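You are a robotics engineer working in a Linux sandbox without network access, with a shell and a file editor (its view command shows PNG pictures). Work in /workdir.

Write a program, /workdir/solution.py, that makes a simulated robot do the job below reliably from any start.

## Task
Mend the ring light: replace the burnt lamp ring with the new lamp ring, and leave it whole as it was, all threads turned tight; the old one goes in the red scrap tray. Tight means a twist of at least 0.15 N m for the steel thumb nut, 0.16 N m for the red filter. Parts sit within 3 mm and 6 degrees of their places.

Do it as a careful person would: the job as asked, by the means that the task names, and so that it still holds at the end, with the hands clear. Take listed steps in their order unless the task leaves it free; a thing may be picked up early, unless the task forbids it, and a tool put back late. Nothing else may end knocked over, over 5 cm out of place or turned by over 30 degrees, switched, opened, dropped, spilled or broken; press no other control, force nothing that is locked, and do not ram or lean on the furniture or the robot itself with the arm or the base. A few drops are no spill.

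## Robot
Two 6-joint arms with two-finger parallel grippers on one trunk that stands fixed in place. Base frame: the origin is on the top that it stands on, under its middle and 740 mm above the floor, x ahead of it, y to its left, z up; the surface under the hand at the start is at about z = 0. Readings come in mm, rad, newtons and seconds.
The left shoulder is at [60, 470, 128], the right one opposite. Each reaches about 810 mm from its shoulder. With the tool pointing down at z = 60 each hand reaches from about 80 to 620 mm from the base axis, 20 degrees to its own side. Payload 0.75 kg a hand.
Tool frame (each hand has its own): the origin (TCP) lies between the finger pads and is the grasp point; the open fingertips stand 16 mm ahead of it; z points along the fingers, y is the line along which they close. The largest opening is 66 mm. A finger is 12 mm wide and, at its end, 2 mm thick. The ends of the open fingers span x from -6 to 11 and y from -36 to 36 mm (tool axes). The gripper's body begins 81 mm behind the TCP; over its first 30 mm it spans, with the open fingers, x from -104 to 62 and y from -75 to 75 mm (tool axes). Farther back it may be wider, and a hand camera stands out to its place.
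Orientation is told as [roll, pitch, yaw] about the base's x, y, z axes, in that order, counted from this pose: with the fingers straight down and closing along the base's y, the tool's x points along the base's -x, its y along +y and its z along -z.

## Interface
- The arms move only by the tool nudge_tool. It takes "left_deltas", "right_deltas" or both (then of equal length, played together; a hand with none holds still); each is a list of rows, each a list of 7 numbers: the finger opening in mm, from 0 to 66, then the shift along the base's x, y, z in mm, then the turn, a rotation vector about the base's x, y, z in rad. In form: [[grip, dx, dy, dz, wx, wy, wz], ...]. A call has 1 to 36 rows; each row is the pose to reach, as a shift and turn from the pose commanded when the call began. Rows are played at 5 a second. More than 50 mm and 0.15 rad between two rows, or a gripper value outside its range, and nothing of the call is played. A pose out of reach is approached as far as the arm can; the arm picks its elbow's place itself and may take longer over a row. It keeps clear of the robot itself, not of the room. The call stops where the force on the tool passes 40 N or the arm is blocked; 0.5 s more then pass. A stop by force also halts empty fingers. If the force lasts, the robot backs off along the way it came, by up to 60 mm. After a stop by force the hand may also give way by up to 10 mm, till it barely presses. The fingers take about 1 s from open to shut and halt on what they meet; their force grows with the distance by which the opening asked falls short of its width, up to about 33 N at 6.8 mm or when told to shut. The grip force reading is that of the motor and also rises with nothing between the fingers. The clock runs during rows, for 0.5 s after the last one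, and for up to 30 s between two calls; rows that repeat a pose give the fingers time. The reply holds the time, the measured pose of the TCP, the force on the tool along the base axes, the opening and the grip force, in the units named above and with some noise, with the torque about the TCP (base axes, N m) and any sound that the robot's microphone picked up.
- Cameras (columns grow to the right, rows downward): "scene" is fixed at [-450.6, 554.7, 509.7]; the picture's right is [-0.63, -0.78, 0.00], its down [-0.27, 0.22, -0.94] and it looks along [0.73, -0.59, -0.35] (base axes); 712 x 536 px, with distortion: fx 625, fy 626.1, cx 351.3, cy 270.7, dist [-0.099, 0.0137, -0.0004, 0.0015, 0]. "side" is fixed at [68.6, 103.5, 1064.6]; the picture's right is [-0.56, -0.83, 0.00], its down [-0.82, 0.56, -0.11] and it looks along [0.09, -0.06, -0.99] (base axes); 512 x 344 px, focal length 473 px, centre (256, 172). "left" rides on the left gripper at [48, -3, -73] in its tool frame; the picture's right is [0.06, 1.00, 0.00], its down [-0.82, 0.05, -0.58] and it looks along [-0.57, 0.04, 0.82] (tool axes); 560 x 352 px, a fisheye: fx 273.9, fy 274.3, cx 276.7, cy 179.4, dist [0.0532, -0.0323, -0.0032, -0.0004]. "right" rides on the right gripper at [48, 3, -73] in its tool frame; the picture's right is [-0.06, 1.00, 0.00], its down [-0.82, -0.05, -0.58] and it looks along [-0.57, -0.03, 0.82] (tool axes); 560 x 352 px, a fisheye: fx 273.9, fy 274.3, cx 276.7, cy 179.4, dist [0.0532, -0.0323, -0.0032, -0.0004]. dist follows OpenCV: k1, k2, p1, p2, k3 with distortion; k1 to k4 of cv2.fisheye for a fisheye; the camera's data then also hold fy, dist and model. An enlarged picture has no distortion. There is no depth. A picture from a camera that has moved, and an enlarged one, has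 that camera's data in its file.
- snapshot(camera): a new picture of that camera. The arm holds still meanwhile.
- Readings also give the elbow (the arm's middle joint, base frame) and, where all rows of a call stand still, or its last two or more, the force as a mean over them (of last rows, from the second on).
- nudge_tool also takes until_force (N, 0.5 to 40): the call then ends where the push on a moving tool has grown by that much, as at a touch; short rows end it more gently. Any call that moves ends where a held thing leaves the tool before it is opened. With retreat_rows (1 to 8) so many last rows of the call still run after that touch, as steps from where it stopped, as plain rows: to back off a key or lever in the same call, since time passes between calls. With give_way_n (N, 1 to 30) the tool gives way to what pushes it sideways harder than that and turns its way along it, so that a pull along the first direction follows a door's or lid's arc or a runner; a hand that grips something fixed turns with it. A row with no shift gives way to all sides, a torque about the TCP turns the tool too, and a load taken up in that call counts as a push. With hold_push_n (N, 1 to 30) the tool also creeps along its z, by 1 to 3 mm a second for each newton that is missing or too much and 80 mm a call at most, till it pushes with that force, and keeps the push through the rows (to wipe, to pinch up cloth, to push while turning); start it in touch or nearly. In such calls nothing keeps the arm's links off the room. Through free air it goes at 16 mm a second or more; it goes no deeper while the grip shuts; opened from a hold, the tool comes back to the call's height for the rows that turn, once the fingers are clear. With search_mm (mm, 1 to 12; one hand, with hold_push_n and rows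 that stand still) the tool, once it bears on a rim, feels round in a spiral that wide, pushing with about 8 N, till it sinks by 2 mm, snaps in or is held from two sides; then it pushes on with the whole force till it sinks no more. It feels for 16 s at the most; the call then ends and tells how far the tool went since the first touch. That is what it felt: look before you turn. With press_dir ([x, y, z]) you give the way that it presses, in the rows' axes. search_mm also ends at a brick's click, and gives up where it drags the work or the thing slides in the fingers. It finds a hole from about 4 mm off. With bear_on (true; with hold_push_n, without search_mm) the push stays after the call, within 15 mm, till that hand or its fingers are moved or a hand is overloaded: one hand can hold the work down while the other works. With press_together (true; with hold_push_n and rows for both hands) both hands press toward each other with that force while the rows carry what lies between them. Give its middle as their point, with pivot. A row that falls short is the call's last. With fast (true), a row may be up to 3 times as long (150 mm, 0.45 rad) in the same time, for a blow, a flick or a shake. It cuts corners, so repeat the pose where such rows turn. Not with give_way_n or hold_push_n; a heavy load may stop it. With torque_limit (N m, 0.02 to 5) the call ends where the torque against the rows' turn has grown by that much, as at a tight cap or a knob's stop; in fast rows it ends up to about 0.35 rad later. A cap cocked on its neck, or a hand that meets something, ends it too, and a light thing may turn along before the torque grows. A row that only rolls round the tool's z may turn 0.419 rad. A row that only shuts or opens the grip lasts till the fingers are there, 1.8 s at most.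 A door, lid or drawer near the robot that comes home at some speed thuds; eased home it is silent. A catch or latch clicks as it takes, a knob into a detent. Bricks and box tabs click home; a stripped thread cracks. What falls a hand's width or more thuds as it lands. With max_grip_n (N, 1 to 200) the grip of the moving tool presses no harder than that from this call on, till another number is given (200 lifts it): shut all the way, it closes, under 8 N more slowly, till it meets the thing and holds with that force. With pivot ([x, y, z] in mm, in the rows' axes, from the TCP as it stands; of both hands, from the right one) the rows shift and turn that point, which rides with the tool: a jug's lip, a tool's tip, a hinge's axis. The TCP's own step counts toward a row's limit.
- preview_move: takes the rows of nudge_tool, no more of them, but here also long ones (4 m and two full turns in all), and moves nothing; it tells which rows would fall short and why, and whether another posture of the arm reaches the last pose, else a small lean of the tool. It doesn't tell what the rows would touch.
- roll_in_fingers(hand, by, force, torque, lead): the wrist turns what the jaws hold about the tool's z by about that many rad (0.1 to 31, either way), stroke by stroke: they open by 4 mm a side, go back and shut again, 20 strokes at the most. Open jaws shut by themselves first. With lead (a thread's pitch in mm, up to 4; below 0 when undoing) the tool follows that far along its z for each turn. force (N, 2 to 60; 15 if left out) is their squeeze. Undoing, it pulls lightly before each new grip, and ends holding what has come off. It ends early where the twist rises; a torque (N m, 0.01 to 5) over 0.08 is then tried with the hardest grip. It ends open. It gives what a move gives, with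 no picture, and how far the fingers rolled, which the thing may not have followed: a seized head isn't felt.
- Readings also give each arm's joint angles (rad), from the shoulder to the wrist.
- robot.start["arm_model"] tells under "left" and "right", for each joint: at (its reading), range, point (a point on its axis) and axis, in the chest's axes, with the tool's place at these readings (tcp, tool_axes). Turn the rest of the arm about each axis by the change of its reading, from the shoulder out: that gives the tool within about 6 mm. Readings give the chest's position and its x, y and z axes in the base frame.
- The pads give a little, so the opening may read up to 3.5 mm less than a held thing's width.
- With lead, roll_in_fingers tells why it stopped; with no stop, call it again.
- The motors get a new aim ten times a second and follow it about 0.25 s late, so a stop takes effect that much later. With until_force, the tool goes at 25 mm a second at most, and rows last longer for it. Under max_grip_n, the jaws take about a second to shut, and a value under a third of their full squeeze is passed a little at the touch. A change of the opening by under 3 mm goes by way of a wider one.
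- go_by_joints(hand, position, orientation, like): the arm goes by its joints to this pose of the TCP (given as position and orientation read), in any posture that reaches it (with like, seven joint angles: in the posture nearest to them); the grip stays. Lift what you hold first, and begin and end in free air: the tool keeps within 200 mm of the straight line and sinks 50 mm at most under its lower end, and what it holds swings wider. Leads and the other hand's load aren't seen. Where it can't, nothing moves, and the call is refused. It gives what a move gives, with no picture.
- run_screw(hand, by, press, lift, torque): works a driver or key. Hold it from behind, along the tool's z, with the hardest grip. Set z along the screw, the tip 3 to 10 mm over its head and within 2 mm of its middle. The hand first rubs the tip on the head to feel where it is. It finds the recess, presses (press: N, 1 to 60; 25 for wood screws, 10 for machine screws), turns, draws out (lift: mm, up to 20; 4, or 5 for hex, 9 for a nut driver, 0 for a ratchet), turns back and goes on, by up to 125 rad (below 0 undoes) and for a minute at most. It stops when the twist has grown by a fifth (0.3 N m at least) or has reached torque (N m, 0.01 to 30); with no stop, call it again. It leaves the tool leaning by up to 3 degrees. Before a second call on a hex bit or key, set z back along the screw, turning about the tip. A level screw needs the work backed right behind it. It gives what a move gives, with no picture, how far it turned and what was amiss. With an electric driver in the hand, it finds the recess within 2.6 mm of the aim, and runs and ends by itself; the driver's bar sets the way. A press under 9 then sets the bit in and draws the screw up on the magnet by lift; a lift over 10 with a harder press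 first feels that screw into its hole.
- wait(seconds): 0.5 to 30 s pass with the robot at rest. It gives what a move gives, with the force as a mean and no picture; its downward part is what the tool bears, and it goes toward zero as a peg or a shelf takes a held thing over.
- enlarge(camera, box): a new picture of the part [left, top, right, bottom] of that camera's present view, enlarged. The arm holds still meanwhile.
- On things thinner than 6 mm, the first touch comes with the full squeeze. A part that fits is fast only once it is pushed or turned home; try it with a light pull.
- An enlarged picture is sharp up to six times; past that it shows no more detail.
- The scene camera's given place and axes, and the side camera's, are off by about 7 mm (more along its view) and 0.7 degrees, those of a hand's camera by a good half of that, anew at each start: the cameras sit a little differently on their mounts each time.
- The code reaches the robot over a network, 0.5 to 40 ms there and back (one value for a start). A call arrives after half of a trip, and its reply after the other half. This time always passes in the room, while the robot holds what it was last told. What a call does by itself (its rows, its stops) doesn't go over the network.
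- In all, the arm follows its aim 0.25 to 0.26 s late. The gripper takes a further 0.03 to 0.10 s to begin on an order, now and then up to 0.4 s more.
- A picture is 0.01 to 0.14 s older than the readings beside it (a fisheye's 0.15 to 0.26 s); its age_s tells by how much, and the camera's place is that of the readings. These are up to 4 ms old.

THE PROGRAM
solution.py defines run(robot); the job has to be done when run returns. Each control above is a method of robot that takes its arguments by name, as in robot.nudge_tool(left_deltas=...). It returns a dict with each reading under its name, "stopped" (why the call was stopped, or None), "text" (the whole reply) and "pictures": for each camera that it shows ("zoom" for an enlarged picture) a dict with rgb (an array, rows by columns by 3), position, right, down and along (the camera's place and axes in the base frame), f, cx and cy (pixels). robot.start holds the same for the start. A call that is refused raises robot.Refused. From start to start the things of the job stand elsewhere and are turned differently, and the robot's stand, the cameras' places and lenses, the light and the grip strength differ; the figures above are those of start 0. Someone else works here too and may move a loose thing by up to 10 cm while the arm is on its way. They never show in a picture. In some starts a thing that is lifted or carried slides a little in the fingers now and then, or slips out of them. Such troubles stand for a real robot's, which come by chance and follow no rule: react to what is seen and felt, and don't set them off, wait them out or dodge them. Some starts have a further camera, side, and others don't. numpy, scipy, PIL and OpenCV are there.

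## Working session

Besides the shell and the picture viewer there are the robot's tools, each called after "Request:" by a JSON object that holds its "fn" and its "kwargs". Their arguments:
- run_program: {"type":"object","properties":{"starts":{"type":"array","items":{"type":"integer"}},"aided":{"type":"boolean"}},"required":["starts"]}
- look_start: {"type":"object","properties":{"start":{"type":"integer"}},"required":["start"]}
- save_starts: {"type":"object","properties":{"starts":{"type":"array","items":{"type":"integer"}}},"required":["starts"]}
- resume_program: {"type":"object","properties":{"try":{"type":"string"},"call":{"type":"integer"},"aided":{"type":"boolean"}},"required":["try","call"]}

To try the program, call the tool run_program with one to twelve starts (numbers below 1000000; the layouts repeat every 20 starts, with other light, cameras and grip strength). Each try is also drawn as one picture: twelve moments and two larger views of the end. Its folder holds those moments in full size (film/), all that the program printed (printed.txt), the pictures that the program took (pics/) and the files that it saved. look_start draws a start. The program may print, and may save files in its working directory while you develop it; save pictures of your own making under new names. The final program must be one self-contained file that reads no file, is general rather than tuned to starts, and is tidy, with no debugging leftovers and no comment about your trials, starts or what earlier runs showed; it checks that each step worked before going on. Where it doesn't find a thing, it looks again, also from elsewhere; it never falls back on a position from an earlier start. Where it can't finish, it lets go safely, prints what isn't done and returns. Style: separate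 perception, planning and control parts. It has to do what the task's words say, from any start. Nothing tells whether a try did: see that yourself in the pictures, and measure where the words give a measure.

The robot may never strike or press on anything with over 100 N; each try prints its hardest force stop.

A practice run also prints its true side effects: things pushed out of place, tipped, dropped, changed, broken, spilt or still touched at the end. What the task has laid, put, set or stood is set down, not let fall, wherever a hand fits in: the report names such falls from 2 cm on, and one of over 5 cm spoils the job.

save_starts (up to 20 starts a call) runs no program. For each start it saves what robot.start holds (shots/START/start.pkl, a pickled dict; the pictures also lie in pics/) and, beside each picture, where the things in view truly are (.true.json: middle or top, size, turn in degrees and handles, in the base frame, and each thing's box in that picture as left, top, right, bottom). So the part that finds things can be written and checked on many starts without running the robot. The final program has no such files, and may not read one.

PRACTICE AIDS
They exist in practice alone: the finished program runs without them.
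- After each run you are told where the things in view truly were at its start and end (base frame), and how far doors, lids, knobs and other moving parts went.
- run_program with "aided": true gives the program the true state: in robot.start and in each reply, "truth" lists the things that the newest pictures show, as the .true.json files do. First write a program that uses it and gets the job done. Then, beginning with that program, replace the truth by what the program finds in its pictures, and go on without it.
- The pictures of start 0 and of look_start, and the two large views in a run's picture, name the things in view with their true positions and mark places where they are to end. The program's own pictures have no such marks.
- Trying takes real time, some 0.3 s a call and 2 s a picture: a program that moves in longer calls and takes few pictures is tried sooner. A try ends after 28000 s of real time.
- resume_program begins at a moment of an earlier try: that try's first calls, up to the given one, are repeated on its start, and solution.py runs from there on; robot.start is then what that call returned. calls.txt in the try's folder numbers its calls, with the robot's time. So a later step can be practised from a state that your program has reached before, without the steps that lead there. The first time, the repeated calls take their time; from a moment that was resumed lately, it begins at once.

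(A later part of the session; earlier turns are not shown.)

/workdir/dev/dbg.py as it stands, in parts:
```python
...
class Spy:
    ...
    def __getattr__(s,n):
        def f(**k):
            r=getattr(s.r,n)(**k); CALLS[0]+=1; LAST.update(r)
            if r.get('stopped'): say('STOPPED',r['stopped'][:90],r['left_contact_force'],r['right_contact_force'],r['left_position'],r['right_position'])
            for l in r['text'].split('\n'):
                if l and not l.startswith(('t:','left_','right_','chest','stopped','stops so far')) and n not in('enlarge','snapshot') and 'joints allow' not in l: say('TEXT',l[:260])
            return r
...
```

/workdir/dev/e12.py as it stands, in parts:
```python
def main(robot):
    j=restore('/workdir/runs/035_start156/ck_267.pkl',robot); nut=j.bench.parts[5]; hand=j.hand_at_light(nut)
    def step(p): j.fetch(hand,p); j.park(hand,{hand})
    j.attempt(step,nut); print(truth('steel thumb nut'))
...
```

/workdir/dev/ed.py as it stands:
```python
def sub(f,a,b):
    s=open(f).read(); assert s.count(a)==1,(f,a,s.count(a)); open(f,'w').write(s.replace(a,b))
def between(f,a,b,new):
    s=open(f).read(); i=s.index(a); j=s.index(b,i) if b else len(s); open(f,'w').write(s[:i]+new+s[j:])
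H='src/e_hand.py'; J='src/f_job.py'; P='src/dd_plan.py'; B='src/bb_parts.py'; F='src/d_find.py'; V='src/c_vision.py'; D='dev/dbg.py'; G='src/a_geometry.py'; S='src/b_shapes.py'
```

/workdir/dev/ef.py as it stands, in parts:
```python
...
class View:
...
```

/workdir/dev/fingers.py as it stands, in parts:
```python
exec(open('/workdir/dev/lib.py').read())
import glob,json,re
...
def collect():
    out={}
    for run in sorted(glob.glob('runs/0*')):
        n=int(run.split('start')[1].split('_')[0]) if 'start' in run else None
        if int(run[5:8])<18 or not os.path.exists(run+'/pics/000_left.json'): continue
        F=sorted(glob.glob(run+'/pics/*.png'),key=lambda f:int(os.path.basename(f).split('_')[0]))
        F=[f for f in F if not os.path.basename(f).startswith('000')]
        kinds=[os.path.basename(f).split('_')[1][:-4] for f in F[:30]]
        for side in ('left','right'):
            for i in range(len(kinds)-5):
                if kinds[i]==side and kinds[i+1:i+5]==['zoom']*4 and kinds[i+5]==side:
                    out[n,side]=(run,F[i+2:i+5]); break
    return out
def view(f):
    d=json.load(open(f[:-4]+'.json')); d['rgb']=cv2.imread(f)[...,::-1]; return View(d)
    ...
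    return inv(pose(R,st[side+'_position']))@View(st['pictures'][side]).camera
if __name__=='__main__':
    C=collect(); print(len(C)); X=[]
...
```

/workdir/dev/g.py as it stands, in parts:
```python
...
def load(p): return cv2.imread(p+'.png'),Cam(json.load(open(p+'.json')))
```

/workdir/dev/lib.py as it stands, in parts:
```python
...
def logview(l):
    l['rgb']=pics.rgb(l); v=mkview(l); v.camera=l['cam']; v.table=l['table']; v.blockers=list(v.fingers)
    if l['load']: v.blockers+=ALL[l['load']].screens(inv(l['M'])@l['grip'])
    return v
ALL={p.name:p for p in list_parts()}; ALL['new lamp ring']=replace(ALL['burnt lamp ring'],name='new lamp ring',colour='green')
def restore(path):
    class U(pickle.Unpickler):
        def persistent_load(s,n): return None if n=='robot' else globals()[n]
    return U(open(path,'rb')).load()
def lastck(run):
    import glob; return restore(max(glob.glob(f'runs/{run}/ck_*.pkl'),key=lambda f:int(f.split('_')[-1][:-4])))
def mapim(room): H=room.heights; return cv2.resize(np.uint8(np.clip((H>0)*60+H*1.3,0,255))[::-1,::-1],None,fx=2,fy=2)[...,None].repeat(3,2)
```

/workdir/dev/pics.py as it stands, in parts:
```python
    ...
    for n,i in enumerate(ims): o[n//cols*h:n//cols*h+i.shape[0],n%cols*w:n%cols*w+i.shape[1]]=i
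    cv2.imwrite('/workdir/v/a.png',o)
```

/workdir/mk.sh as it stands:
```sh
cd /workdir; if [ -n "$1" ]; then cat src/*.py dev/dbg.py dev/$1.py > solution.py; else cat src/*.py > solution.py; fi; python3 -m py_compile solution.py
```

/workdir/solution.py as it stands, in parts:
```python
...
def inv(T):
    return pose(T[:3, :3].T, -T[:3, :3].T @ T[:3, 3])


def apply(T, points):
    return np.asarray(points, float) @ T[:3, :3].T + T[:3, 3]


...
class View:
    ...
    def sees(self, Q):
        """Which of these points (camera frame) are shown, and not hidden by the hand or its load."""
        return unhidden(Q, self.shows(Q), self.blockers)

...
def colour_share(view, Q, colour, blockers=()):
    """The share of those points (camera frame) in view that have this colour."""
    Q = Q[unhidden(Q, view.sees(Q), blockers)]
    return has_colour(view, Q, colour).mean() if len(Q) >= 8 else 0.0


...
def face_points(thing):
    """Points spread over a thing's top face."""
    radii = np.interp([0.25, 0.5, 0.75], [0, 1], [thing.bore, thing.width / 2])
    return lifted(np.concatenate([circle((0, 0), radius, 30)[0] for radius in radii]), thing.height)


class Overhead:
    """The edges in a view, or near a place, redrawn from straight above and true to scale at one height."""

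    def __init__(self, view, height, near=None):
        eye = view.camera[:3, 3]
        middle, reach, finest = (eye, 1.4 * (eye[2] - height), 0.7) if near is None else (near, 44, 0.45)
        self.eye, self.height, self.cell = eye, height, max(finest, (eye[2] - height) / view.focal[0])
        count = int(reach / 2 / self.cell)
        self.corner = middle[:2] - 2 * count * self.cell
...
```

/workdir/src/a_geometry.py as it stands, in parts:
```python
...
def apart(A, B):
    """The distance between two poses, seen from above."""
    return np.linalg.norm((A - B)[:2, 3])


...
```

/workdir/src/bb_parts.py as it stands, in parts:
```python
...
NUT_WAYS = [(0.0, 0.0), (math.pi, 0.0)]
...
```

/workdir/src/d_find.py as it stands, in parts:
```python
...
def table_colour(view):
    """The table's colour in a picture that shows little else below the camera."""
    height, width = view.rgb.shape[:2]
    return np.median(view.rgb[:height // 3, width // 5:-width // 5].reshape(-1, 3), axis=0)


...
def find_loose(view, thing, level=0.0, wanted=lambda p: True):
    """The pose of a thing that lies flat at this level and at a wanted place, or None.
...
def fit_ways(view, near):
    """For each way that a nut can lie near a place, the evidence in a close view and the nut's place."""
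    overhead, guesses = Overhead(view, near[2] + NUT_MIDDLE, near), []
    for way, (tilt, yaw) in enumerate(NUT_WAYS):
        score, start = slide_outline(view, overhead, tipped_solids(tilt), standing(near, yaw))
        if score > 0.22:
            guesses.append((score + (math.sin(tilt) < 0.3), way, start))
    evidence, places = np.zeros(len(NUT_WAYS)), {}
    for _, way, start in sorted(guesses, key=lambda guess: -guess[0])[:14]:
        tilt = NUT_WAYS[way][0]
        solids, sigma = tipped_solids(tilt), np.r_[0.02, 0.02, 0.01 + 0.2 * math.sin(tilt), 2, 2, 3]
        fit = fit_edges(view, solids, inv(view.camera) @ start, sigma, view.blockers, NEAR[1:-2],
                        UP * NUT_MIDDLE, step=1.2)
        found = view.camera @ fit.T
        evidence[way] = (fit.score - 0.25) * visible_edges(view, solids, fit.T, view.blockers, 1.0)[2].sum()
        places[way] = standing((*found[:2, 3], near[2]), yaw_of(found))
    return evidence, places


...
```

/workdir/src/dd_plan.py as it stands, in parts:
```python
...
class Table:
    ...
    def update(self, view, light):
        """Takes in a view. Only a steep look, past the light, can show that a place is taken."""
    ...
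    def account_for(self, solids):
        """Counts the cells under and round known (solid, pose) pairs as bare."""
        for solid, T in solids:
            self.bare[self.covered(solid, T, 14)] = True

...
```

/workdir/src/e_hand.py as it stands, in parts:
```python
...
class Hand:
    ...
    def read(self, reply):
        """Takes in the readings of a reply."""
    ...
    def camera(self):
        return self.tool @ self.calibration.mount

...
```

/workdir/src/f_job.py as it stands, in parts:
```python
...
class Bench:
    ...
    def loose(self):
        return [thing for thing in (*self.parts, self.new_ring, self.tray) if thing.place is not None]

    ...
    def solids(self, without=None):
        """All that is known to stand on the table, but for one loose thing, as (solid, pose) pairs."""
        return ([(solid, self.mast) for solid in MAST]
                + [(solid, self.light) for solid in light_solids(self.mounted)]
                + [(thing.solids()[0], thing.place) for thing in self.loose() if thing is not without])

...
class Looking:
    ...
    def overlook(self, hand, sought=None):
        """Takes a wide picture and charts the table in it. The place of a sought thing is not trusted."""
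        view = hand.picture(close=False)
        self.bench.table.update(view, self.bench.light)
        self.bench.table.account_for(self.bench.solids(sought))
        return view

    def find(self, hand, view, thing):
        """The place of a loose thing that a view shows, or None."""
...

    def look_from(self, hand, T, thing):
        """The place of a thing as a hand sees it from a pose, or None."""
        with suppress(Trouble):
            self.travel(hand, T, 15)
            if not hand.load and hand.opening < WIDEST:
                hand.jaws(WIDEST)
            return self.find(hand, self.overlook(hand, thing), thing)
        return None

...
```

Request:
{"fn": "run_program", "kwargs": {"starts": [177,178,179,180,181,182,196]}}

```text
start 177: the program ran to its end; ended at 1247 s after 807 calls; force stops 1, the hardest at 56 N; side effects: none; picture: runs/045_start177/film.png
truly, at the start (base frame, mm): lamp ring middle [142.0, -128.0, 7.0], turned -123.0 degrees; reflector ring middle [260.0, 80.0, 82.0], turned -90.0 degrees; diffuser ring middle [260.0, 80.0, 93.0], turned -90.0 degrees; polariser ring middle [260.0, 80.0, 103.0], turned -90.0 degrees; lamp clamp middle [260.0, 80.0, 113.0], turned -90.0 degrees; steel thumb nut middle [260.0, 123.0, 125.0], turned -90.0 degrees; steel thumb nut middle [260.0, 37.0, 125.0], turned -90.0 degrees; red filter middle [260.0, 80.0, 124.0], turned -90.0 degrees; burnt lamp ring middle [260.0, 80.0, 69.0], turned -90.0 degrees; red scrap tray top [275.0, -80.0, 4.0], turned -85.0 degrees; scrap tray middle [275.0, -80.0, 14.0], turned -85.0 degrees; ring light leaflet middle [525.0, 3.0, 133.0], turned -89.0 degrees
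truly, at the end (base frame, mm): lamp ring middle [260.0, 79.0, 69.0], turned 86.0 degrees; reflector ring middle [259.0, 80.0, 82.0], turned -89.0 degrees; diffuser ring middle [259.0, 80.0, 93.0], turned -99.0 degrees; polariser ring middle [260.0, 79.0, 103.0], turned -90.0 degrees; lamp clamp middle [260.0, 79.0, 113.0], turned -90.0 degrees; steel thumb nut middle [260.0, 123.0, 125.0], turned 155.0 degrees; steel thumb nut middle [260.0, 37.0, 125.0], turned 167.0 degrees; red filter middle [260.0, 80.0, 124.0], turned -79.0 degrees; burnt lamp ring middle [275.0, -78.0, 11.0], turned 67.0 degrees; red scrap tray top [275.0, -80.0, 4.0], turned -85.0 degrees; pen pot middle [600.0, -420.0, 49.0], turned -90.0 degrees; notebook middle [550.0, 540.0, 7.0], turned -82.0 degrees; scrap tray middle [275.0, -80.0, 14.0], turned -85.0 degrees
Amiss: stopped in row 12 (left hand): the force on the tool passed its limit at 56 N (the readings are from after the stop); the commanded pose is now the measured one.
The ring light is mended.

start 178: the program ran to its end; ended at 1129 s after 709 calls; force stops 0; side effects: none; picture: runs/045_start178/film.png
truly, at the start (base frame, mm): lamp ring middle [107.0, 174.0, 7.0], turned 108.0 degrees; reflector ring middle [210.0, 80.0, 82.0], turned -90.0 degrees; diffuser ring middle [210.0, 80.0, 93.0], turned -90.0 degrees; polariser ring middle [210.0, 80.0, 103.0], turned -90.0 degrees; lamp clamp middle [210.0, 80.0, 113.0], turned -90.0 degrees; steel thumb nut middle [210.0, 123.0, 125.0], turned -90.0 degrees; steel thumb nut middle [210.0, 37.0, 125.0], turned -90.0 degrees; red filter middle [210.0, 80.0, 124.0], turned -90.0 degrees; burnt lamp ring middle [210.0, 80.0, 69.0], turned -90.0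 degrees; red scrap tray top [225.0, -35.0, 4.0], turned 7.0 degrees; scrap tray middle [225.0, -35.0, 14.0], turned 7.0 degrees; ring light leaflet middle [442.0, 107.0, 133.0], turned -92.0 degrees
truly, at the end (base frame, mm): lamp ring middle [210.0, 79.0, 69.0], turned -111.0 degrees; reflector ring middle [211.0, 80.0, 82.0], turned -91.0 degrees; diffuser ring middle [211.0, 80.0, 93.0], turned 19.0 degrees; polariser ring middle [210.0, 79.0, 103.0], turned -100.0 degrees; lamp clamp middle [211.0, 80.0, 113.0], turned -90.0 degrees; steel thumb nut middle [210.0, 123.0, 125.0], turned 168.0 degrees; steel thumb nut middle [210.0, 37.0, 125.0], turned 173.0 degrees; red filter middle [210.0, 80.0, 124.0], turned -43.0 degrees; burnt lamp ring middle [228.0, -37.0, 11.0], turned -119.0 degrees; red scrap tray top [225.0, -35.0, 4.0], turned 7.0 degrees; pen pot middle [550.0, -420.0, 49.0], turned -90.0 degrees; notebook middle [500.0, 540.0, 7.0], turned -82.0 degrees; ring light leaflet middle [442.0, 107.0, 133.0], turned -92.0 degrees; steel parts dish middle [520.0, -690.0, 21.0], turned -90.0 degrees
The ring light is mended.

start 179: the program ran to its end; ended at 1207 s after 748 calls; force stops 0; side effects: none; picture: runs/045_start179/film.png
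truly, at the start (base frame, mm): lamp ring middle [160.0, 207.0, 7.0], turned 43.0 degrees; reflector ring middle [210.0, 80.0, 82.0], turned -90.0 degrees; diffuser ring middle [210.0, 80.0, 93.0], turned -90.0 degrees; polariser ring middle [210.0, 80.0, 103.0], turned -90.0 degrees; lamp clamp middle [210.0, 80.0, 113.0], turned -90.0 degrees; steel thumb nut middle [210.0, 123.0, 125.0], turned -90.0 degrees; steel thumb nut middle [210.0, 37.0, 125.0], turned -90.0 degrees; red filter middle [210.0, 80.0, 124.0], turned -90.0 degrees; burnt lamp ring middle [210.0, 80.0, 69.0], turned -90.0 degrees; red scrap tray top [180.0, -220.0, 4.0], turned -90.0 degrees; ring light leaflet middle [422.0, 65.0, 133.0], turned -92.0 degrees; pen pot middle [550.0, -420.0, 49.0], turned -90.0 degrees; scrap tray middle [180.0, -220.0, 14.0], turned -90.0 degrees; notebook middle [500.0, 540.0, 7.0], turned -82.0 degrees; steel parts dish middle [520.0, -690.0, 21.0], turned -90.0 degrees
truly, at the end (base frame, mm): lamp ring middle [210.0, 79.0, 69.0], turned -127.0 degrees; reflector ring middle [210.0, 79.0, 82.0], turned -80.0 degrees; diffuser ring middle [211.0, 80.0, 93.0], turned -90.0 degrees; polariser ring middle [210.0, 79.0, 103.0], turned -89.0 degrees; lamp clamp middle [210.0, 79.0, 113.0], turned -90.0 degrees; steel thumb nut middle [210.0, 123.0, 125.0], turned 150.0 degrees; steel thumb nut middle [210.0, 37.0, 125.0], turned 160.0 degrees; red filter middle [210.0, 80.0, 124.0], turned -71.0 degrees; burnt lamp ring middle [177.0, -220.0, 11.0], turned 20.0 degrees; red scrap tray top [180.0, -220.0, 4.0], turned -90.0 degrees; scrap tray middle [180.0, -220.0, 14.0], turned -90.0 degrees; notebook middle [500.0, 540.0, 7.0], turned -82.0 degrees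; pen pot middle [550.0, -420.0, 49.0], turned -90.0 degrees; steel parts dish middle [520.0, -690.0, 21.0], turned -90.0 degrees; ring light leaflet middle [422.0, 65.0, 133.0], turned -92.0 degrees
The ring light is mended.

start 180: the program ran to its end; ended at 1264 s after 835 calls; force stops 0; side effects: none; picture: runs/045_start180/film.png
truly, at the start (base frame, mm): lamp ring middle [128.0, 112.0, 7.0], turned 10.0 degrees; reflector ring middle [260.0, 80.0, 82.0], turned -90.0 degrees; diffuser ring middle [260.0, 80.0, 93.0], turned -90.0 degrees; polariser ring middle [260.0, 80.0, 103.0], turned -90.0 degrees; lamp clamp middle [260.0, 80.0, 113.0], turned -90.0 degrees; steel thumb nut middle [260.0, 123.0, 125.0], turned -90.0 degrees; steel thumb nut middle [260.0, 37.0, 125.0], turned -90.0 degrees; red filter middle [260.0, 80.0, 124.0], turned -90.0 degrees; burnt lamp ring middle [260.0, 80.0, 69.0], turned -90.0 degrees; red scrap tray top [230.0, -220.0, 4.0], turned -90.0 degrees; scrap tray middle [230.0, -220.0, 14.0], turned -90.0 degrees; ring light leaflet middle [505.0, 198.0, 133.0], turned -80.0 degrees
truly, at the end (base frame, mm): lamp ring middle [261.0, 80.0, 69.0], turned 10.0 degrees; reflector ring middle [260.0, 79.0, 82.0], turned -89.0 degrees; diffuser ring middle [260.0, 79.0, 93.0], turned -89.0 degrees; polariser ring middle [260.0, 79.0, 103.0], turned -99.0 degrees; lamp clamp middle [261.0, 80.0, 113.0], turned -90.0 degrees; steel thumb nut middle [260.0, 123.0, 125.0], turned 151.0 degrees; steel thumb nut middle [260.0, 37.0, 125.0], turned 163.0 degrees; red filter middle [260.0, 80.0, 124.0], turned -78.0 degrees; burnt lamp ring middle [231.0, -217.0, 11.0], turned 151.0 degrees; red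 scrap tray top [230.0, -220.0, 4.0], turned -90.0 degrees; scrap tray middle [230.0, -220.0, 14.0], turned -90.0 degrees; ring light leaflet middle [505.0, 198.0, 133.0], turned -80.0 degrees; pen pot middle [600.0, -420.0, 49.0], turned -90.0 degrees; notebook middle [550.0, 540.0, 7.0], turned -82.0 degrees; steel parts dish middle [570.0, -690.0, 21.0], turned -90.0 degrees
The ring light is mended.

start 181: the program ran to its end; ended at 1355 s after 1194 calls; force stops 0; side effects: none; picture: runs/045_start181/film.png
truly, at the start (base frame, mm): lamp ring middle [226.0, -145.0, 7.0], turned -85.0 degrees; reflector ring middle [260.0, 30.0, 82.0], turned -90.0 degrees; diffuser ring middle [260.0, 30.0, 93.0], turned -90.0 degrees; polariser ring middle [260.0, 30.0, 103.0], turned -90.0 degrees; lamp clamp middle [260.0, 30.0, 113.0], turned -90.0 degrees; steel thumb nut middle [260.0, 73.0, 125.0], turned -90.0 degrees; steel thumb nut middle [260.0, -13.0, 125.0], turned -90.0 degrees; red filter middle [260.0, 30.0, 124.0], turned -90.0 degrees; burnt lamp ring middle [260.0, 30.0, 69.0], turned -90.0 degrees; red scrap tray top [230.0, -270.0, 4.0], turned -90.0 degrees; ring light leaflet middle [443.0, 60.0, 133.0], turned -97.0 degrees; scrap tray middle [230.0, -270.0, 14.0], turned -90.0 degrees
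truly, at the end (base frame, mm): 
Amiss: stopped in row 12 (right hand): the held thing left the tool; the commanded pose is now the measured one.
Amiss: the right thumb nut was not found.
Amiss: the right thumb nut was not found.
Amiss: the right thumb nut was not found.
Amiss: the right thumb nut was not found.
Amiss: the right thumb nut was not found.
Not done: take off the right thumb nut; take off the left thumb nut; take off the lamp clamp; take off the polariser ring; take off the diffuser ring; take off the reflector ring; put the burnt lamp ring in the tray; put on the new lamp ring; put on the reflector ring; put on the diffuser ring; put on the polariser ring; put on the lamp clamp; put on the left thumb nut; put on the right thumb nut; put on the red filter.

start 182: the program ran to its end; ended at 1296 s after 823 calls; force stops 0; side effects: none; picture: runs/045_start182/film.png
truly, at the start (base frame, mm): lamp ring middle [162.0, 93.0, 7.0], turned 175.0 degrees; reflector ring middle [310.0, 30.0, 82.0], turned -90.0 degrees; diffuser ring middle [310.0, 30.0, 93.0], turned -90.0 degrees; polariser ring middle [310.0, 30.0, 103.0], turned -90.0 degrees; lamp clamp middle [310.0, 30.0, 113.0], turned -90.0 degrees; steel thumb nut middle [310.0, 73.0, 125.0], turned -90.0 degrees; steel thumb nut middle [310.0, -13.0, 125.0], turned -90.0 degrees; red filter middle [310.0, 30.0, 124.0], turned -90.0 degrees; burnt lamp ring middle [310.0, 30.0, 69.0], turned -90.0 degrees; red scrap tray top [339.0, -130.0, 4.0], turned 67.0 degrees; scrap tray middle [339.0, -130.0, 14.0], turned 67.0 degrees; ring light leaflet middle [601.0, 69.0, 133.0], turned -95.0 degrees
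truly, at the end (base frame, mm): lamp ring middle [311.0, 30.0, 69.0], turned 174.0 degrees; reflector ring middle [311.0, 30.0, 82.0], turned -92.0 degrees; diffuser ring middle [311.0, 30.0, 93.0], turned -84.0 degrees; polariser ring middle [311.0, 30.0, 103.0], turned -89.0 degrees; lamp clamp middle [310.0, 30.0, 113.0], turned -90.0 degrees; steel thumb nut middle [310.0, 73.0, 125.0], turned 151.0 degrees; steel thumb nut middle [310.0, -13.0, 125.0], turned 155.0 degrees; red filter middle [310.0, 30.0, 124.0], turned -89.0 degrees; burnt lamp ring middle [340.0, -130.0, 11.0], turned -90.0 degrees; red scrap tray top [339.0, -130.0, 4.0], turned 67.0 degrees; notebook middle [600.0, 490.0, 7.0], turned -82.0 degrees; scrap tray middle [339.0, -130.0, 14.0], turned 67.0 degrees
The ring light is mended.

start 196: the program ran to its end; ended at 1463 s after 953 calls; force stops 0; side effects: none; picture: runs/045_start196/film.png
truly, at the start (base frame, mm): lamp ring middle [212.0, -101.0, 7.0], turned 22.0 degrees; reflector ring middle [260.0, 30.0, 82.0], turned -90.0 degrees; diffuser ring middle [260.0, 30.0, 93.0], turned -90.0 degrees; polariser ring middle [260.0, 30.0, 103.0], turned -90.0 degrees; lamp clamp middle [260.0, 30.0, 113.0], turned -90.0 degrees; steel thumb nut middle [260.0, 73.0, 125.0], turned -90.0 degrees; steel thumb nut middle [260.0, -13.0, 125.0], turned -90.0 degrees; red filter middle [260.0, 30.0, 124.0], turned -90.0 degrees; burnt lamp ring middle [260.0, 30.0, 69.0], turned -90.0 degrees; red scrap tray top [230.0, -270.0, 4.0], turned -90.0 degrees; ring light leaflet middle [465.0, 46.0, 133.0], turned -81.0 degrees; scrap tray middle [230.0, -270.0, 14.0], turned -90.0 degrees
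truly, at the end (base frame, mm): lamp ring middle [260.0, 29.0, 69.0], turned 123.0 degrees; reflector ring middle [260.0, 30.0, 82.0], turned -79.0 degrees; diffuser ring middle [261.0, 30.0, 93.0], turned -90.0 degrees; polariser ring middle [260.0, 29.0, 103.0], turned -89.0 degrees; lamp clamp middle [261.0, 30.0, 113.0], turned -90.0 degrees; steel thumb nut middle [260.0, 73.0, 125.0], turned 140.0 degrees; steel thumb nut middle [260.0, -13.0, 125.0], turned 160.0 degrees; red filter middle [260.0, 30.0, 124.0], turned -67.0 degrees; burnt lamp ring middle [230.0, -267.0, 11.0], turned 51.0 degrees; red scrap tray top [230.0, -270.0, 4.0], turned -90.0 degrees; scrap tray middle [230.0, -270.0, 14.0], turned -90.0 degrees; notebook middle [550.0, 490.0, 7.0], turned -82.0 degrees; pen pot middle [600.0, -470.0, 49.0], turned -90.0 degrees
Amiss: stopped in row 5 (left hand): the held thing left the tool; the commanded pose is now the measured one.
The ring light is mended.
```

```bash
cd /workdir; grep -n "go_by" runs/045_start181/calls.txt runs/045_start177/calls.txt runs/045_start196/calls.txt; ls runs/045_start181/film; cat > dev/at.py <<'E'
import sys,glob,os,cv2,numpy as np
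def index(run):
    calls=[int(l.split()[0]) for l in open(run+'/calls.txt') if l.split()[-1] in('snapshot','enlarge')]
    F=sorted((f for f in glob.glob(run+'/pics/*.png') if not os.path.basename(f).startswith('000')),key=lambda f:int(os.path.basename(f).split('_')[0]))
    print(len(calls),len(F)); return list(zip(calls,F))
if __name__=='__main__':
    run=glob.glob('/workdir/runs/'+sys.argv[1])[0]; a,b,w=map(int,sys.argv[2:5]); ims=[]
    for n,f in index(run):
        if a<=n<=b:
            im=cv2.imread(f); k=w/max(im.shape); im=cv2.resize(im,None,fx=k,fy=k,interpolation=cv2.INTER_AREA); cv2.putText(im,str(n),(3,14),0,.5,(0,255,255),1); ims.append(im)
    cols=min(len(ims),1400//w); h=max(i.shape[0] for i in ims); o=np.zeros((-(-len(ims)//cols)*h,cols*w,3),np.uint8)
    for n,i in enumerate(ims): o[n//cols*h:n//cols*h+i.shape[0],n%cols*w:n%cols*w+i.shape[1]]=i
    cv2.imwrite(sys.argv[5] if len(sys.argv)>5 else '/workdir/v/a.png',o)
E
```

```text
runs/045_start181/calls.txt:1:1 0.8 s go_by_joints
runs/045_start181/calls.txt:2:2 1.6 s go_by_joints
runs/045_start181/calls.txt:158:158 286.1 s go_by_joints
runs/045_start181/calls.txt:318:318 438.1 s go_by_joints
runs/045_start181/calls.txt:537:537 660.4 s go_by_joints
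runs/045_start181/calls.txt:736:736 860.3 s go_by_joints
runs/045_start181/calls.txt:944:944 1073.8 s go_by_joints
runs/045_start181/calls.txt:1143:1143 1284.9 s go_by_joints
runs/045_start177/calls.txt:1:1 0.8 s go_by_joints
runs/045_start177/calls.txt:2:2 1.6 s go_by_joints
runs/045_start177/calls.txt:316:316 520.3 s go_by_joints
runs/045_start196/calls.txt:1:1 0.8 s go_by_joints
runs/045_start196/calls.txt:2:2 1.6 s go_by_joints
runs/045_start196/calls.txt:567:567 868.4 s go_by_joints
00_0s.png
01_47s.png
02_96s.png
03_138s.png
04_226s.png
05_319s.png
06_496s.png
07_680s.png
08_839s.png
09_980s.png
10_1212s.png
11_1355s.png
```

View /workdir/runs/045_start181/film.png

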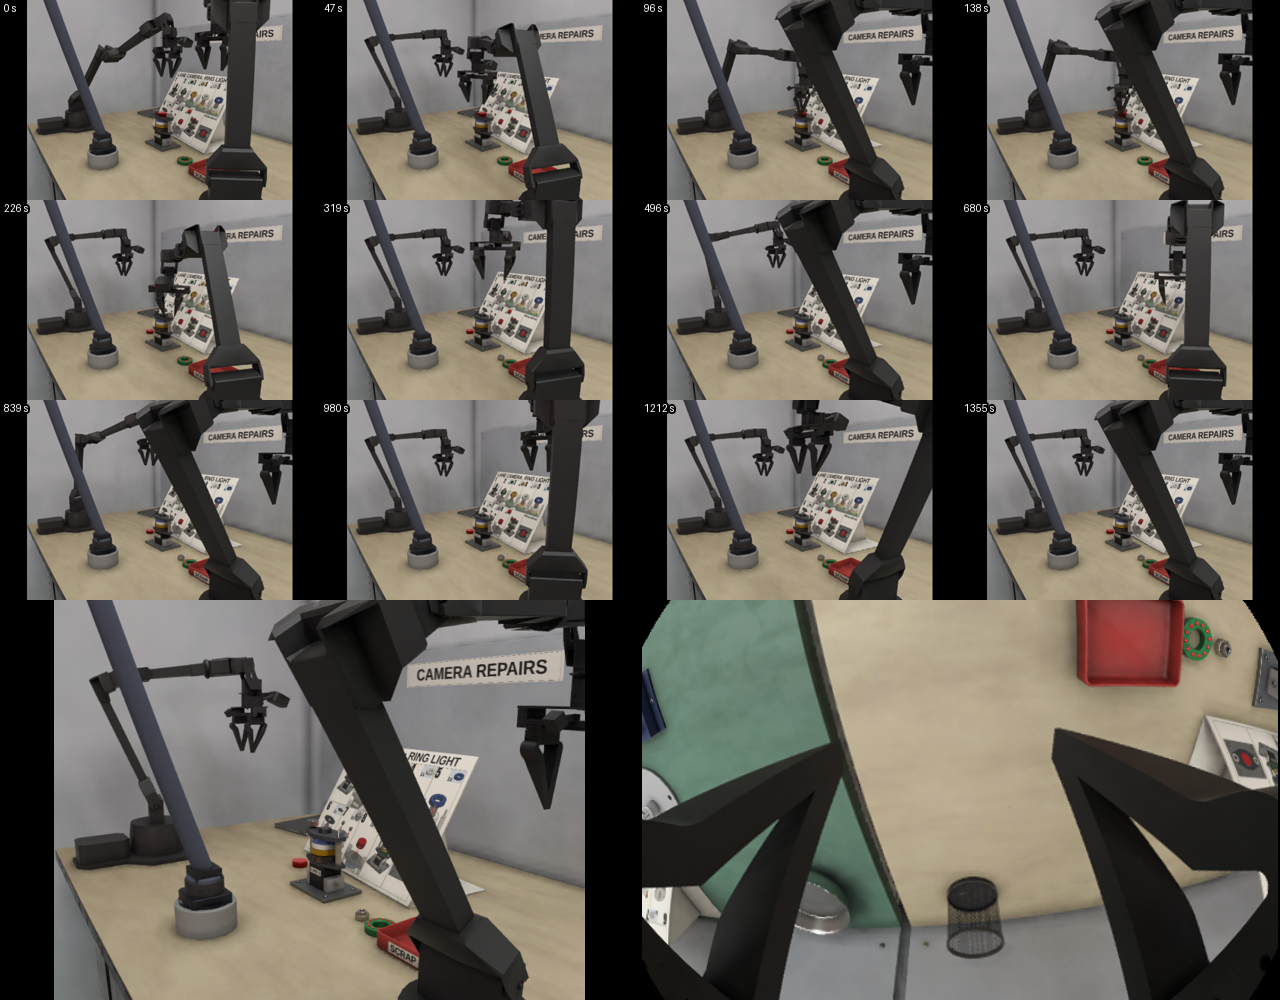

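```bash
cd /workdir; sed -n 298,324p runs/045_start177/calls.txt | tr '\n' ';'; python3 dev/at.py 045_start177 296 332 340; python3 - <<'E'
import sys,json; sys.path.insert(0,'dev'); import at
for n,f in at.index('runs/045_start177'):
    if 296<=n<=345: d=json.load(open(f[:-4]+'.json')); print(n,d['position'],d['along'])
E
sed -n '/^def propose(/,/^def slide_outline/p' src/d_find.py
```

```text
298 497.3 s nudge_tool;299 498.4 s nudge_tool;300 499.3 s nudge_tool;301 501.1 s nudge_tool;302 501.1 s enlarge;303 504.6 s nudge_tool;304 505.5 s nudge_tool;305 505.6 s enlarge;306 507.6 s nudge_tool;307 508.7 s nudge_tool;308 508.8 s enlarge;309 510.4 s nudge_tool;310 511.5 s nudge_tool;311 512.6 s nudge_tool;312 514.0 s nudge_tool;313 516.8 s nudge_tool;314 517.7 s nudge_tool;315 519.6 s nudge_tool;316 520.3 s go_by_joints;317 521.4 s nudge_tool;318 522.3 s nudge_tool;319 522.4 s enlarge;320 524.0 s nudge_tool;321 524.9 s nudge_tool;322 524.9 s enlarge;323 527.0 s nudge_tool;324 528.1 s nudge_tool;141 141
141 141
302 [216.6, 271.9, 131.8] [-0.3584, -0.4625, -0.8109]
305 [257.5, 125.2, 229.4] [0.0306, -0.5542, -0.8318]
308 [260.4, 127.4, 177.3] [0.0292, -0.5602, -0.8278]
319 [258.4, 129.4, 239.8] [0.0313, -0.5557, -0.8308]
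322 [258.7, 127.5, 229.2] [0.0294, -0.5526, -0.833]
325 [260.5, 127.1, 177.6] [0.0334, -0.5531, -0.8325]
329 [259.5, 127.0, 226.3] [0.0364, -0.5578, -0.8292]
331 [341.3, 121.9, 237.4] [0.1243, -0.5434, -0.8302]
333 [359.5, 170.9, 130.9] [0.1234, -0.5423, -0.8311]
342 [357.9, 169.5, 130.2] [0.1229, -0.5788, -0.8062]
def propose(view, thing, level, count=8):
    """Poses at which the outline of a thing that stands at this level might lie."""
    overhead = Overhead(view, level + thing.height)
    found = [solid.edges(UP * 1e5, 2 * overhead.cell) for solid in thing.solids()]
    points, directions = (np.concatenate(column) for column in zip(*found))
    on_top = points[:, 2] > thing.height - 0.01
    yaws = [0.0] if thing.round else np.arange(0, math.pi, math.pi / 36)
    scores = np.array([overhead.match(*(a[on_top] @ turn(UP * yaw).T[:, :2] for a in (points, directions)))
                       for yaw in yaws])
    return [standing((*p, level), yaws[scores[:, i, j].argmax()])
            for (i, j), p in overhead.peaks(scores.max(0), 0.15, count)]


def find_loose(view, thing, level=0.0, wanted=lambda p: True):
    """The pose of a thing that lies flat at this level and at a wanted place, or None.

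    Where it was last seen is tried too, and is preferred.
    """
    guesses = [(guess, 0.0) for guess in propose(view, thing, level)]
    guesses += [] if thing.place is None else [(at_height(thing.place, level), 0.1)]
    sigma = np.r_[0.012, 0.012, 0.01 if thing.round else 0.1, 4, 4, 1.5]
    best, best_score, last_yaw = None, 0.0, 0.0 if thing.place is None else yaw_of(thing.place)
    for guess, bonus in guesses:
        expected = inv(view.camera) @ guess
        face = apply(expected, face_points(thing))
        if not wanted(guess[:3, 3]) or colour_share(view, face, thing.colour) < 0.3:
            continue
        fit = fit_edges(view, thing.solids(), expected, sigma, view.blockers, NEAR[2:],
                        (0, 0, thing.height), step=1.2)
        if fit.score > max(best_score - bonus, 0.42):
            found = view.camera @ fit.T
            yaw = last_yaw + wrap(yaw_of(found) - last_yaw, math.pi)
            best, best_score = standing((*found[:2, 3], level), yaw), fit.score
    return best


def most_agreed(sightings):
    """Of (pose, distance seen from) pairs, the pose that the others agree with best, or None."""
    def doubt(sighting):
        return sum(min(apart(sighting[0], other), 40) for other, _ in sightings) + 0.05 * sighting[1]

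    return min(sightings, key=doubt)[0] if sightings else None


def propose_lumps(view, radius, known):
    """Places of small things of any shape, other than the known (solid, pose) pairs.

    Such a place has many edges within a radius, and bare table round it.
    """
    overhead, places = Overhead(view, radius), []
    for solid, T in known:
        overhead.leave_out(solid, T)
    half = int(3 * radius / overhead.cell)
    r = np.hypot(*np.mgrid[-half:half + 1, -half:half + 1]) * overhead.cell / radius
    edges = np.linalg.norm(overhead.edges, axis=2)
    within, around = (cv2.filter2D(edges + share * overhead.taken, -1, zone / zone.sum())
                      for share, zone in ((0.2, r < 1.15), (0.7, (r > 1.45) & (r < 3))))
    for _, p in overhead.peaks(within - around, 0.03, 100):
        if all(np.linalg.norm(p - other[:2]) > 25 for other in places):
            places.append(np.r_[p, 0])
    return places


def slide_outline(view, overhead, solids, T):
```

View /workdir/v/a.png

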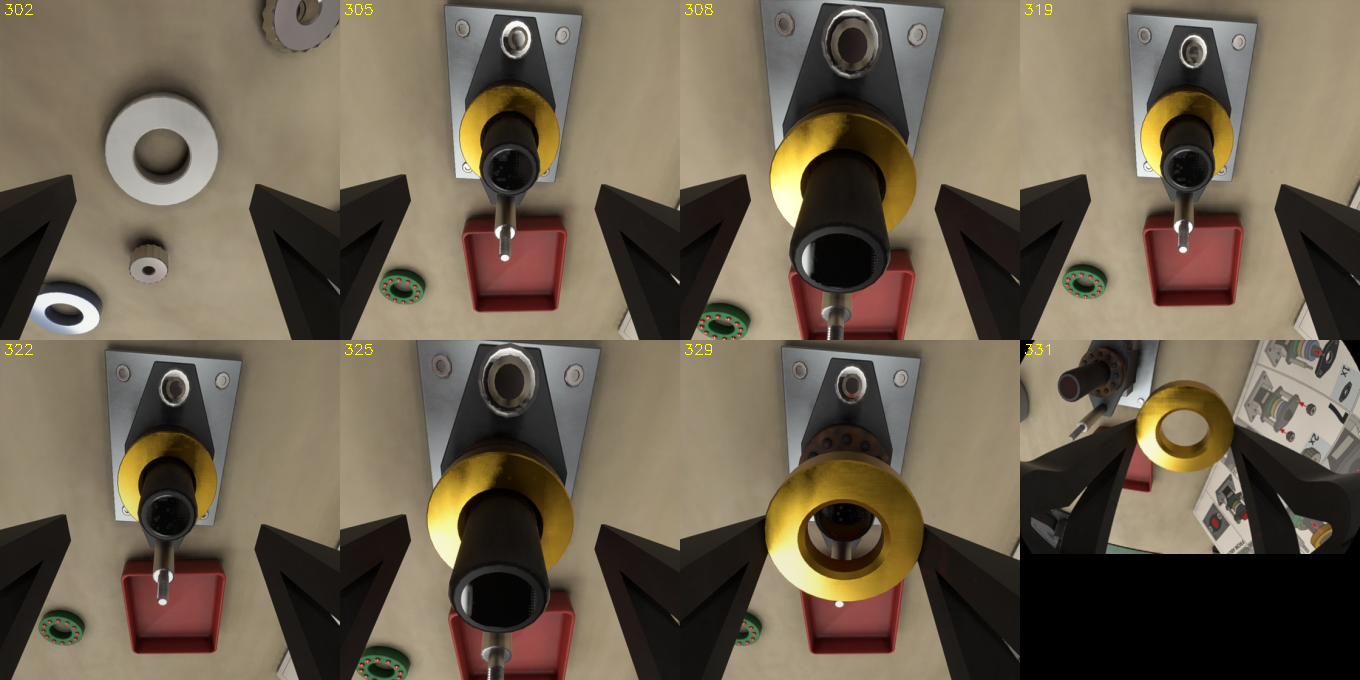

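```bash
cd /workdir; cp -r src /tmp/src_bak13; python3 - <<'E'
exec(open('dev/ed.py').read())
sub(J,'''            return self.find(hand, self.overlook(hand, thing), thing)
''','''            view = self.overlook(hand, thing)
            self.follow_moved(hand, view, thing)
            return self.find(hand, view, thing)
''')
sub(J,'''    def look_from(self, hand, T, thing):''','''    def follow_moved(self, hand, view, sought):
        """Notes where other things have been moved to, since a sought thing may lie where they were."""
        for thing in self.bench.loose():
            found = None if thing is sought or thing.kind == "nut" else self.find(hand, view, thing)
            if found is not None and 18 < apart(found, thing.place) < 125:
                thing.place = found

    def look_from(self, hand, T, thing):''')
E
cat > dev/t181.py <<'E'
exec(open('/workdir/dev/lib.py').read())
import glob,time
N=0; t0=time.time()
for run in sys.argv[1:]:
    L=pics.load('runs/'+run); cks=sorted(int(f.split('_')[-1][:-4]) for f in glob.glob(f'runs/{run}/ck_*.pkl'))
    W=[l for l in L if l['model']=='fisheye' and 'file' in l and cks and l['n']>cks[0]]
    for l in W[::max(1,len(W)//14)]:
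        if time.time()-t0>70: break
        j=restore(f'runs/{run}/ck_{max(c for c in cks if c<l["n"])}.pkl'); v=logview(l); h=j.hands[l['side']=='right']
        j.bench.table.update(v,j.bench.light); j.bench.table.account_for(j.bench.solids())
        old={t.name:t.place.copy() for t in j.bench.loose()}; t=time.time(); j.follow_moved(h,v,None); N+=len(old)
        for t in j.bench.loose():
            if apart(t.place,old[t.name])>1: print(run,l['n'],t.name,old[t.name][:2,3],'->',t.place[:2,3],[u['centre'] for u in l['truth'] or [] if u['name']==t.name.replace('new ','')])
print('checked',N,time.time()-t0)
E
for r in runs/03[89]* runs/04[04]*; do echo -n "$(basename $r):$(ls $r | grep -c ck_)/$(ls $r/pics 2>/dev/null | wc -l) "; done; echo
python3 dev/t181.py 044_start176 040_start10 040_start156 040_start158 040_start161 & python3 dev/t181.py $(ls runs | grep 039_); wait
```

```text
038_start156:8/0 038_start2:4/0 038_start4:8/0 038_start7:5/0 038_start8:6/0 038_start9:5/0 039_start10:8/0 039_start158:5/0 039_start2:7/0 039_start5:5/0 040_start10:16/268 040_start156:16/302 040_start158:16/270 040_start161:16/302 044_start176:16/302 
checked 0 0.06555700302124023
044_start176 349 diffuser ring [341.33 320.6 ] -> [350.09 220.1 ] [[357.0, 323.0, 5.0]]
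checked 134 72.96831369400024
```

```bash
cd /workdir; python3 - <<'E'
exec(open('dev/ed.py').read())
between(J,'    def follow_moved(','    def look_from(','''    def follow_moved(self, hand, view, sought):
        """Notes where other things have been moved to, since a sought thing may lie where they were."""
        for thing in self.bench.loose():
            if thing is not sought and thing.kind != "nut" and seems_gone(view, thing):
                found = self.find(hand, view, thing)
                if found is not None and 15 < apart(found, thing.place) < 125:
                    thing.place = found

''')
sub(F,'class Overhead:','''def seems_gone(view, thing):
    """Whether a view shows a thing's place, and little of its colour there."""
    face = apply(inv(view.camera) @ thing.place, face_points(thing))
    return view.sees(face).all() and colour_share(view, face, thing.colour) < 0.45


class Overhead:''')
E
sed -i 's/time.time()-t0>70/time.time()-t0>40/' dev/t181.py
python3 dev/t181.py 044_start176 040_start10 040_start156 & python3 dev/t181.py 040_start158 040_start161; wait; sh mk.sh && cp solution.py dev/solution_046.py; awk 'length>110' solution.py; diff dev/solution_045.py solution.py; python3 dev/at.py 045_start181 150 185 230
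```

```text
checked 170 6.083794593811035
checked 107 6.3213653564453125
752a753,758
> def seems_gone(view, thing):
>     """Whether a view shows a thing's place, and little of its colour there."""
>     face = apply(inv(view.camera) @ thing.place, face_points(thing))
>     return view.sees(face).all() and colour_share(view, face, thing.colour) < 0.45
> 
> 
1689a1696,1703
>     def follow_moved(self, hand, view, sought):
>         """Notes where other things have been moved to, since a sought thing may lie where they were."""
>         for thing in self.bench.loose():
>             if thing is not sought and thing.kind != "nut" and seems_gone(view, thing):
>                 found = self.find(hand, view, thing)
>                 if found is not None and 15 < apart(found, thing.place) < 125:
>                     thing.place = found
> 
1696c1710,1712
<             return self.find(hand, self.overlook(hand, thing), thing)
---
>             view = self.overlook(hand, thing)
>             self.follow_moved(hand, view, thing)
>             return self.find(hand, view, thing)
865 865
```

View /workdir/v/a.png

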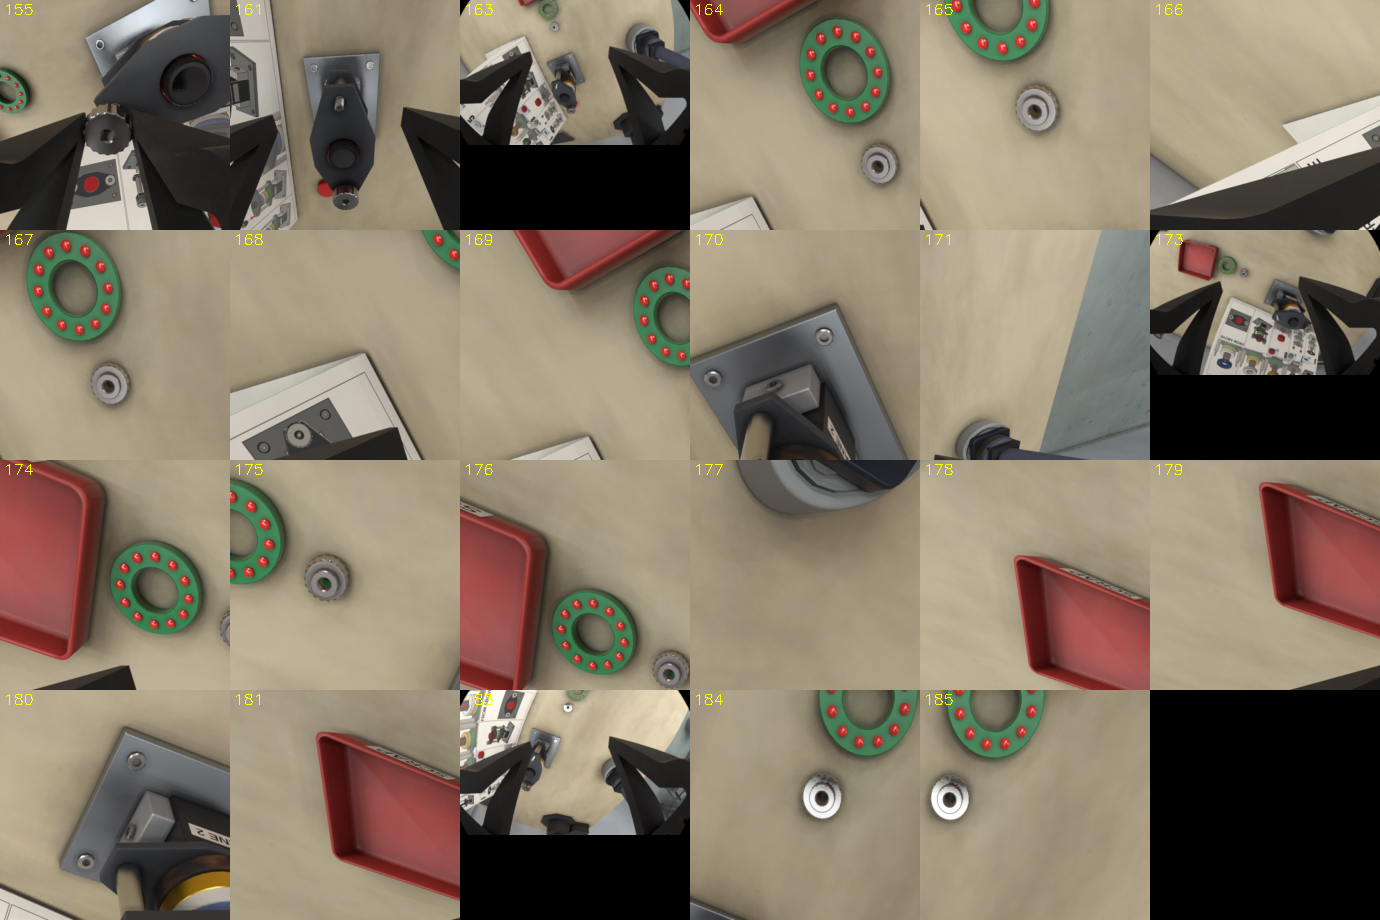

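```bash
cd /workdir; cat > dev/t181b.py <<'E'
exec(open('/workdir/dev/lib.py').read())
import at,json
I=dict(at.index('runs/045_start181'))
def view(n):
    f=I[n]; d=json.load(open(f[:-4]+'.json')); d['rgb']=cv2.imread(f)[...,::-1]; v=View(d); return v
wide=[n for n,f in I.items() if f.endswith('right.png')]; table=table_colour(view(wide[0]))
ring=ALL['new lamp ring']; old=None
for n in wide[:8]:
    v=view(n); v.table=table; ring.place=None; f=find_loose(v,ring); 
    if old is None and f is not None: old=f
    ring.place=old; print(n,None if f is None else f[:2,3],'gone',old is not None and seems_gone(v,ring))
for n in (165,175,184):
    v=view(n); v.table=table; h,w=v.rgb.shape[:2]; d=v.camera[:3,:3]@np.r_[(np.array([w,h])/2-v.centre)/v.focal,1]; p=v.camera[:3,3]+d*(8-v.camera[2,3])/d[2]; p[2]=0
    e,pl=fit_ways(v,p); k=e.argmax(); print(n,'spot',p[:2],'evidence',e[k],'tilt',NUT_WAYS[k][0],pl[k][:2,3],'from old ring',apart(pl[k],old))
E
python3 dev/t181b.py; sed -n '/^def slide_outline/,/^def beyond_outline/p' src/d_find.py
```

```text
865 865
22 None gone False
30 [ 232.39 -156.43] gone False
32 None gone False
34 [ 239.35 -153.76] gone False
163 [ 232.22 -183.3 ] gone True
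173 [ 231.36 -182.38] gone True
183 None gone False
193 [ 230.22 -183.98] gone True
165 spot [ 242.94 -127.11] evidence 116.60117228213082 tilt 3.141592653589793 [ 240.63 -129.57] from old ring 28.093250081500234
175 spot [ 231.7  -121.36] evidence 100.03584200333336 tilt 3.141592653589793 [ 237.85 -130.56] from old ring 26.432525707522863
184 spot [ 249.16 -119.07] evidence 127.4491342118351 tilt 3.141592653589793 [ 241.17 -126.75] from old ring 30.944020157071805
def slide_outline(view, overhead, solids, T):
    """Slides a thing's outline, as seen at T, over an overhead view.

    Returns how well it agrees at best, and where. A place that does not stand out counts for nothing.
    """
    P, D, _ = visible_edges(view, solids, inv(view.camera) @ T, (), 1.0)
    if len(P) < 60:
        return 0.0, T
    cast = overhead.cast(apply(T, np.array([P, P + D]))) - T[:2, 3]
    scores = overhead.match(cast[0], cast[1] - cast[0])
    cell, p = overhead.peaks(scores, -1, 1)[0]
    away = np.hypot(*(np.indices(scores.shape).T - cell).T) * overhead.cell
    stands_out = scores[cell] - scores[(away > 6) & (away < 20)].max() > 0.035
    return scores[cell] * stands_out, standing((*p, T[2, 3]), yaw_of(T))


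def fit_ways(view, near):
    """For each way that a nut can lie near a place, the evidence in a close view and the nut's place."""
    overhead, guesses = Overhead(view, near[2] + NUT_MIDDLE, near), []
    for way, (tilt, yaw) in enumerate(NUT_WAYS):
        score, start = slide_outline(view, overhead, tipped_solids(tilt), standing(near, yaw))
        if score > 0.22:
            guesses.append((score + (math.sin(tilt) < 0.3), way, start))
    evidence, places = np.zeros(len(NUT_WAYS)), {}
    for _, way, start in sorted(guesses, key=lambda guess: -guess[0])[:14]:
        tilt = NUT_WAYS[way][0]
        solids, sigma = tipped_solids(tilt), np.r_[0.02, 0.02, 0.01 + 0.2 * math.sin(tilt), 2, 2, 3]
        fit = fit_edges(view, solids, inv(view.camera) @ start, sigma, view.blockers, NEAR[1:-2],
                        UP * NUT_MIDDLE, step=1.2)
        found = view.camera @ fit.T
        evidence[way] = (fit.score - 0.25) * visible_edges(view, solids, fit.T, view.blockers, 1.0)[2].sum()
        places[way] = standing((*found[:2, 3], near[2]), yaw_of(found))
    return evidence, places


def beyond_outline(solid, x, eye, points):
```

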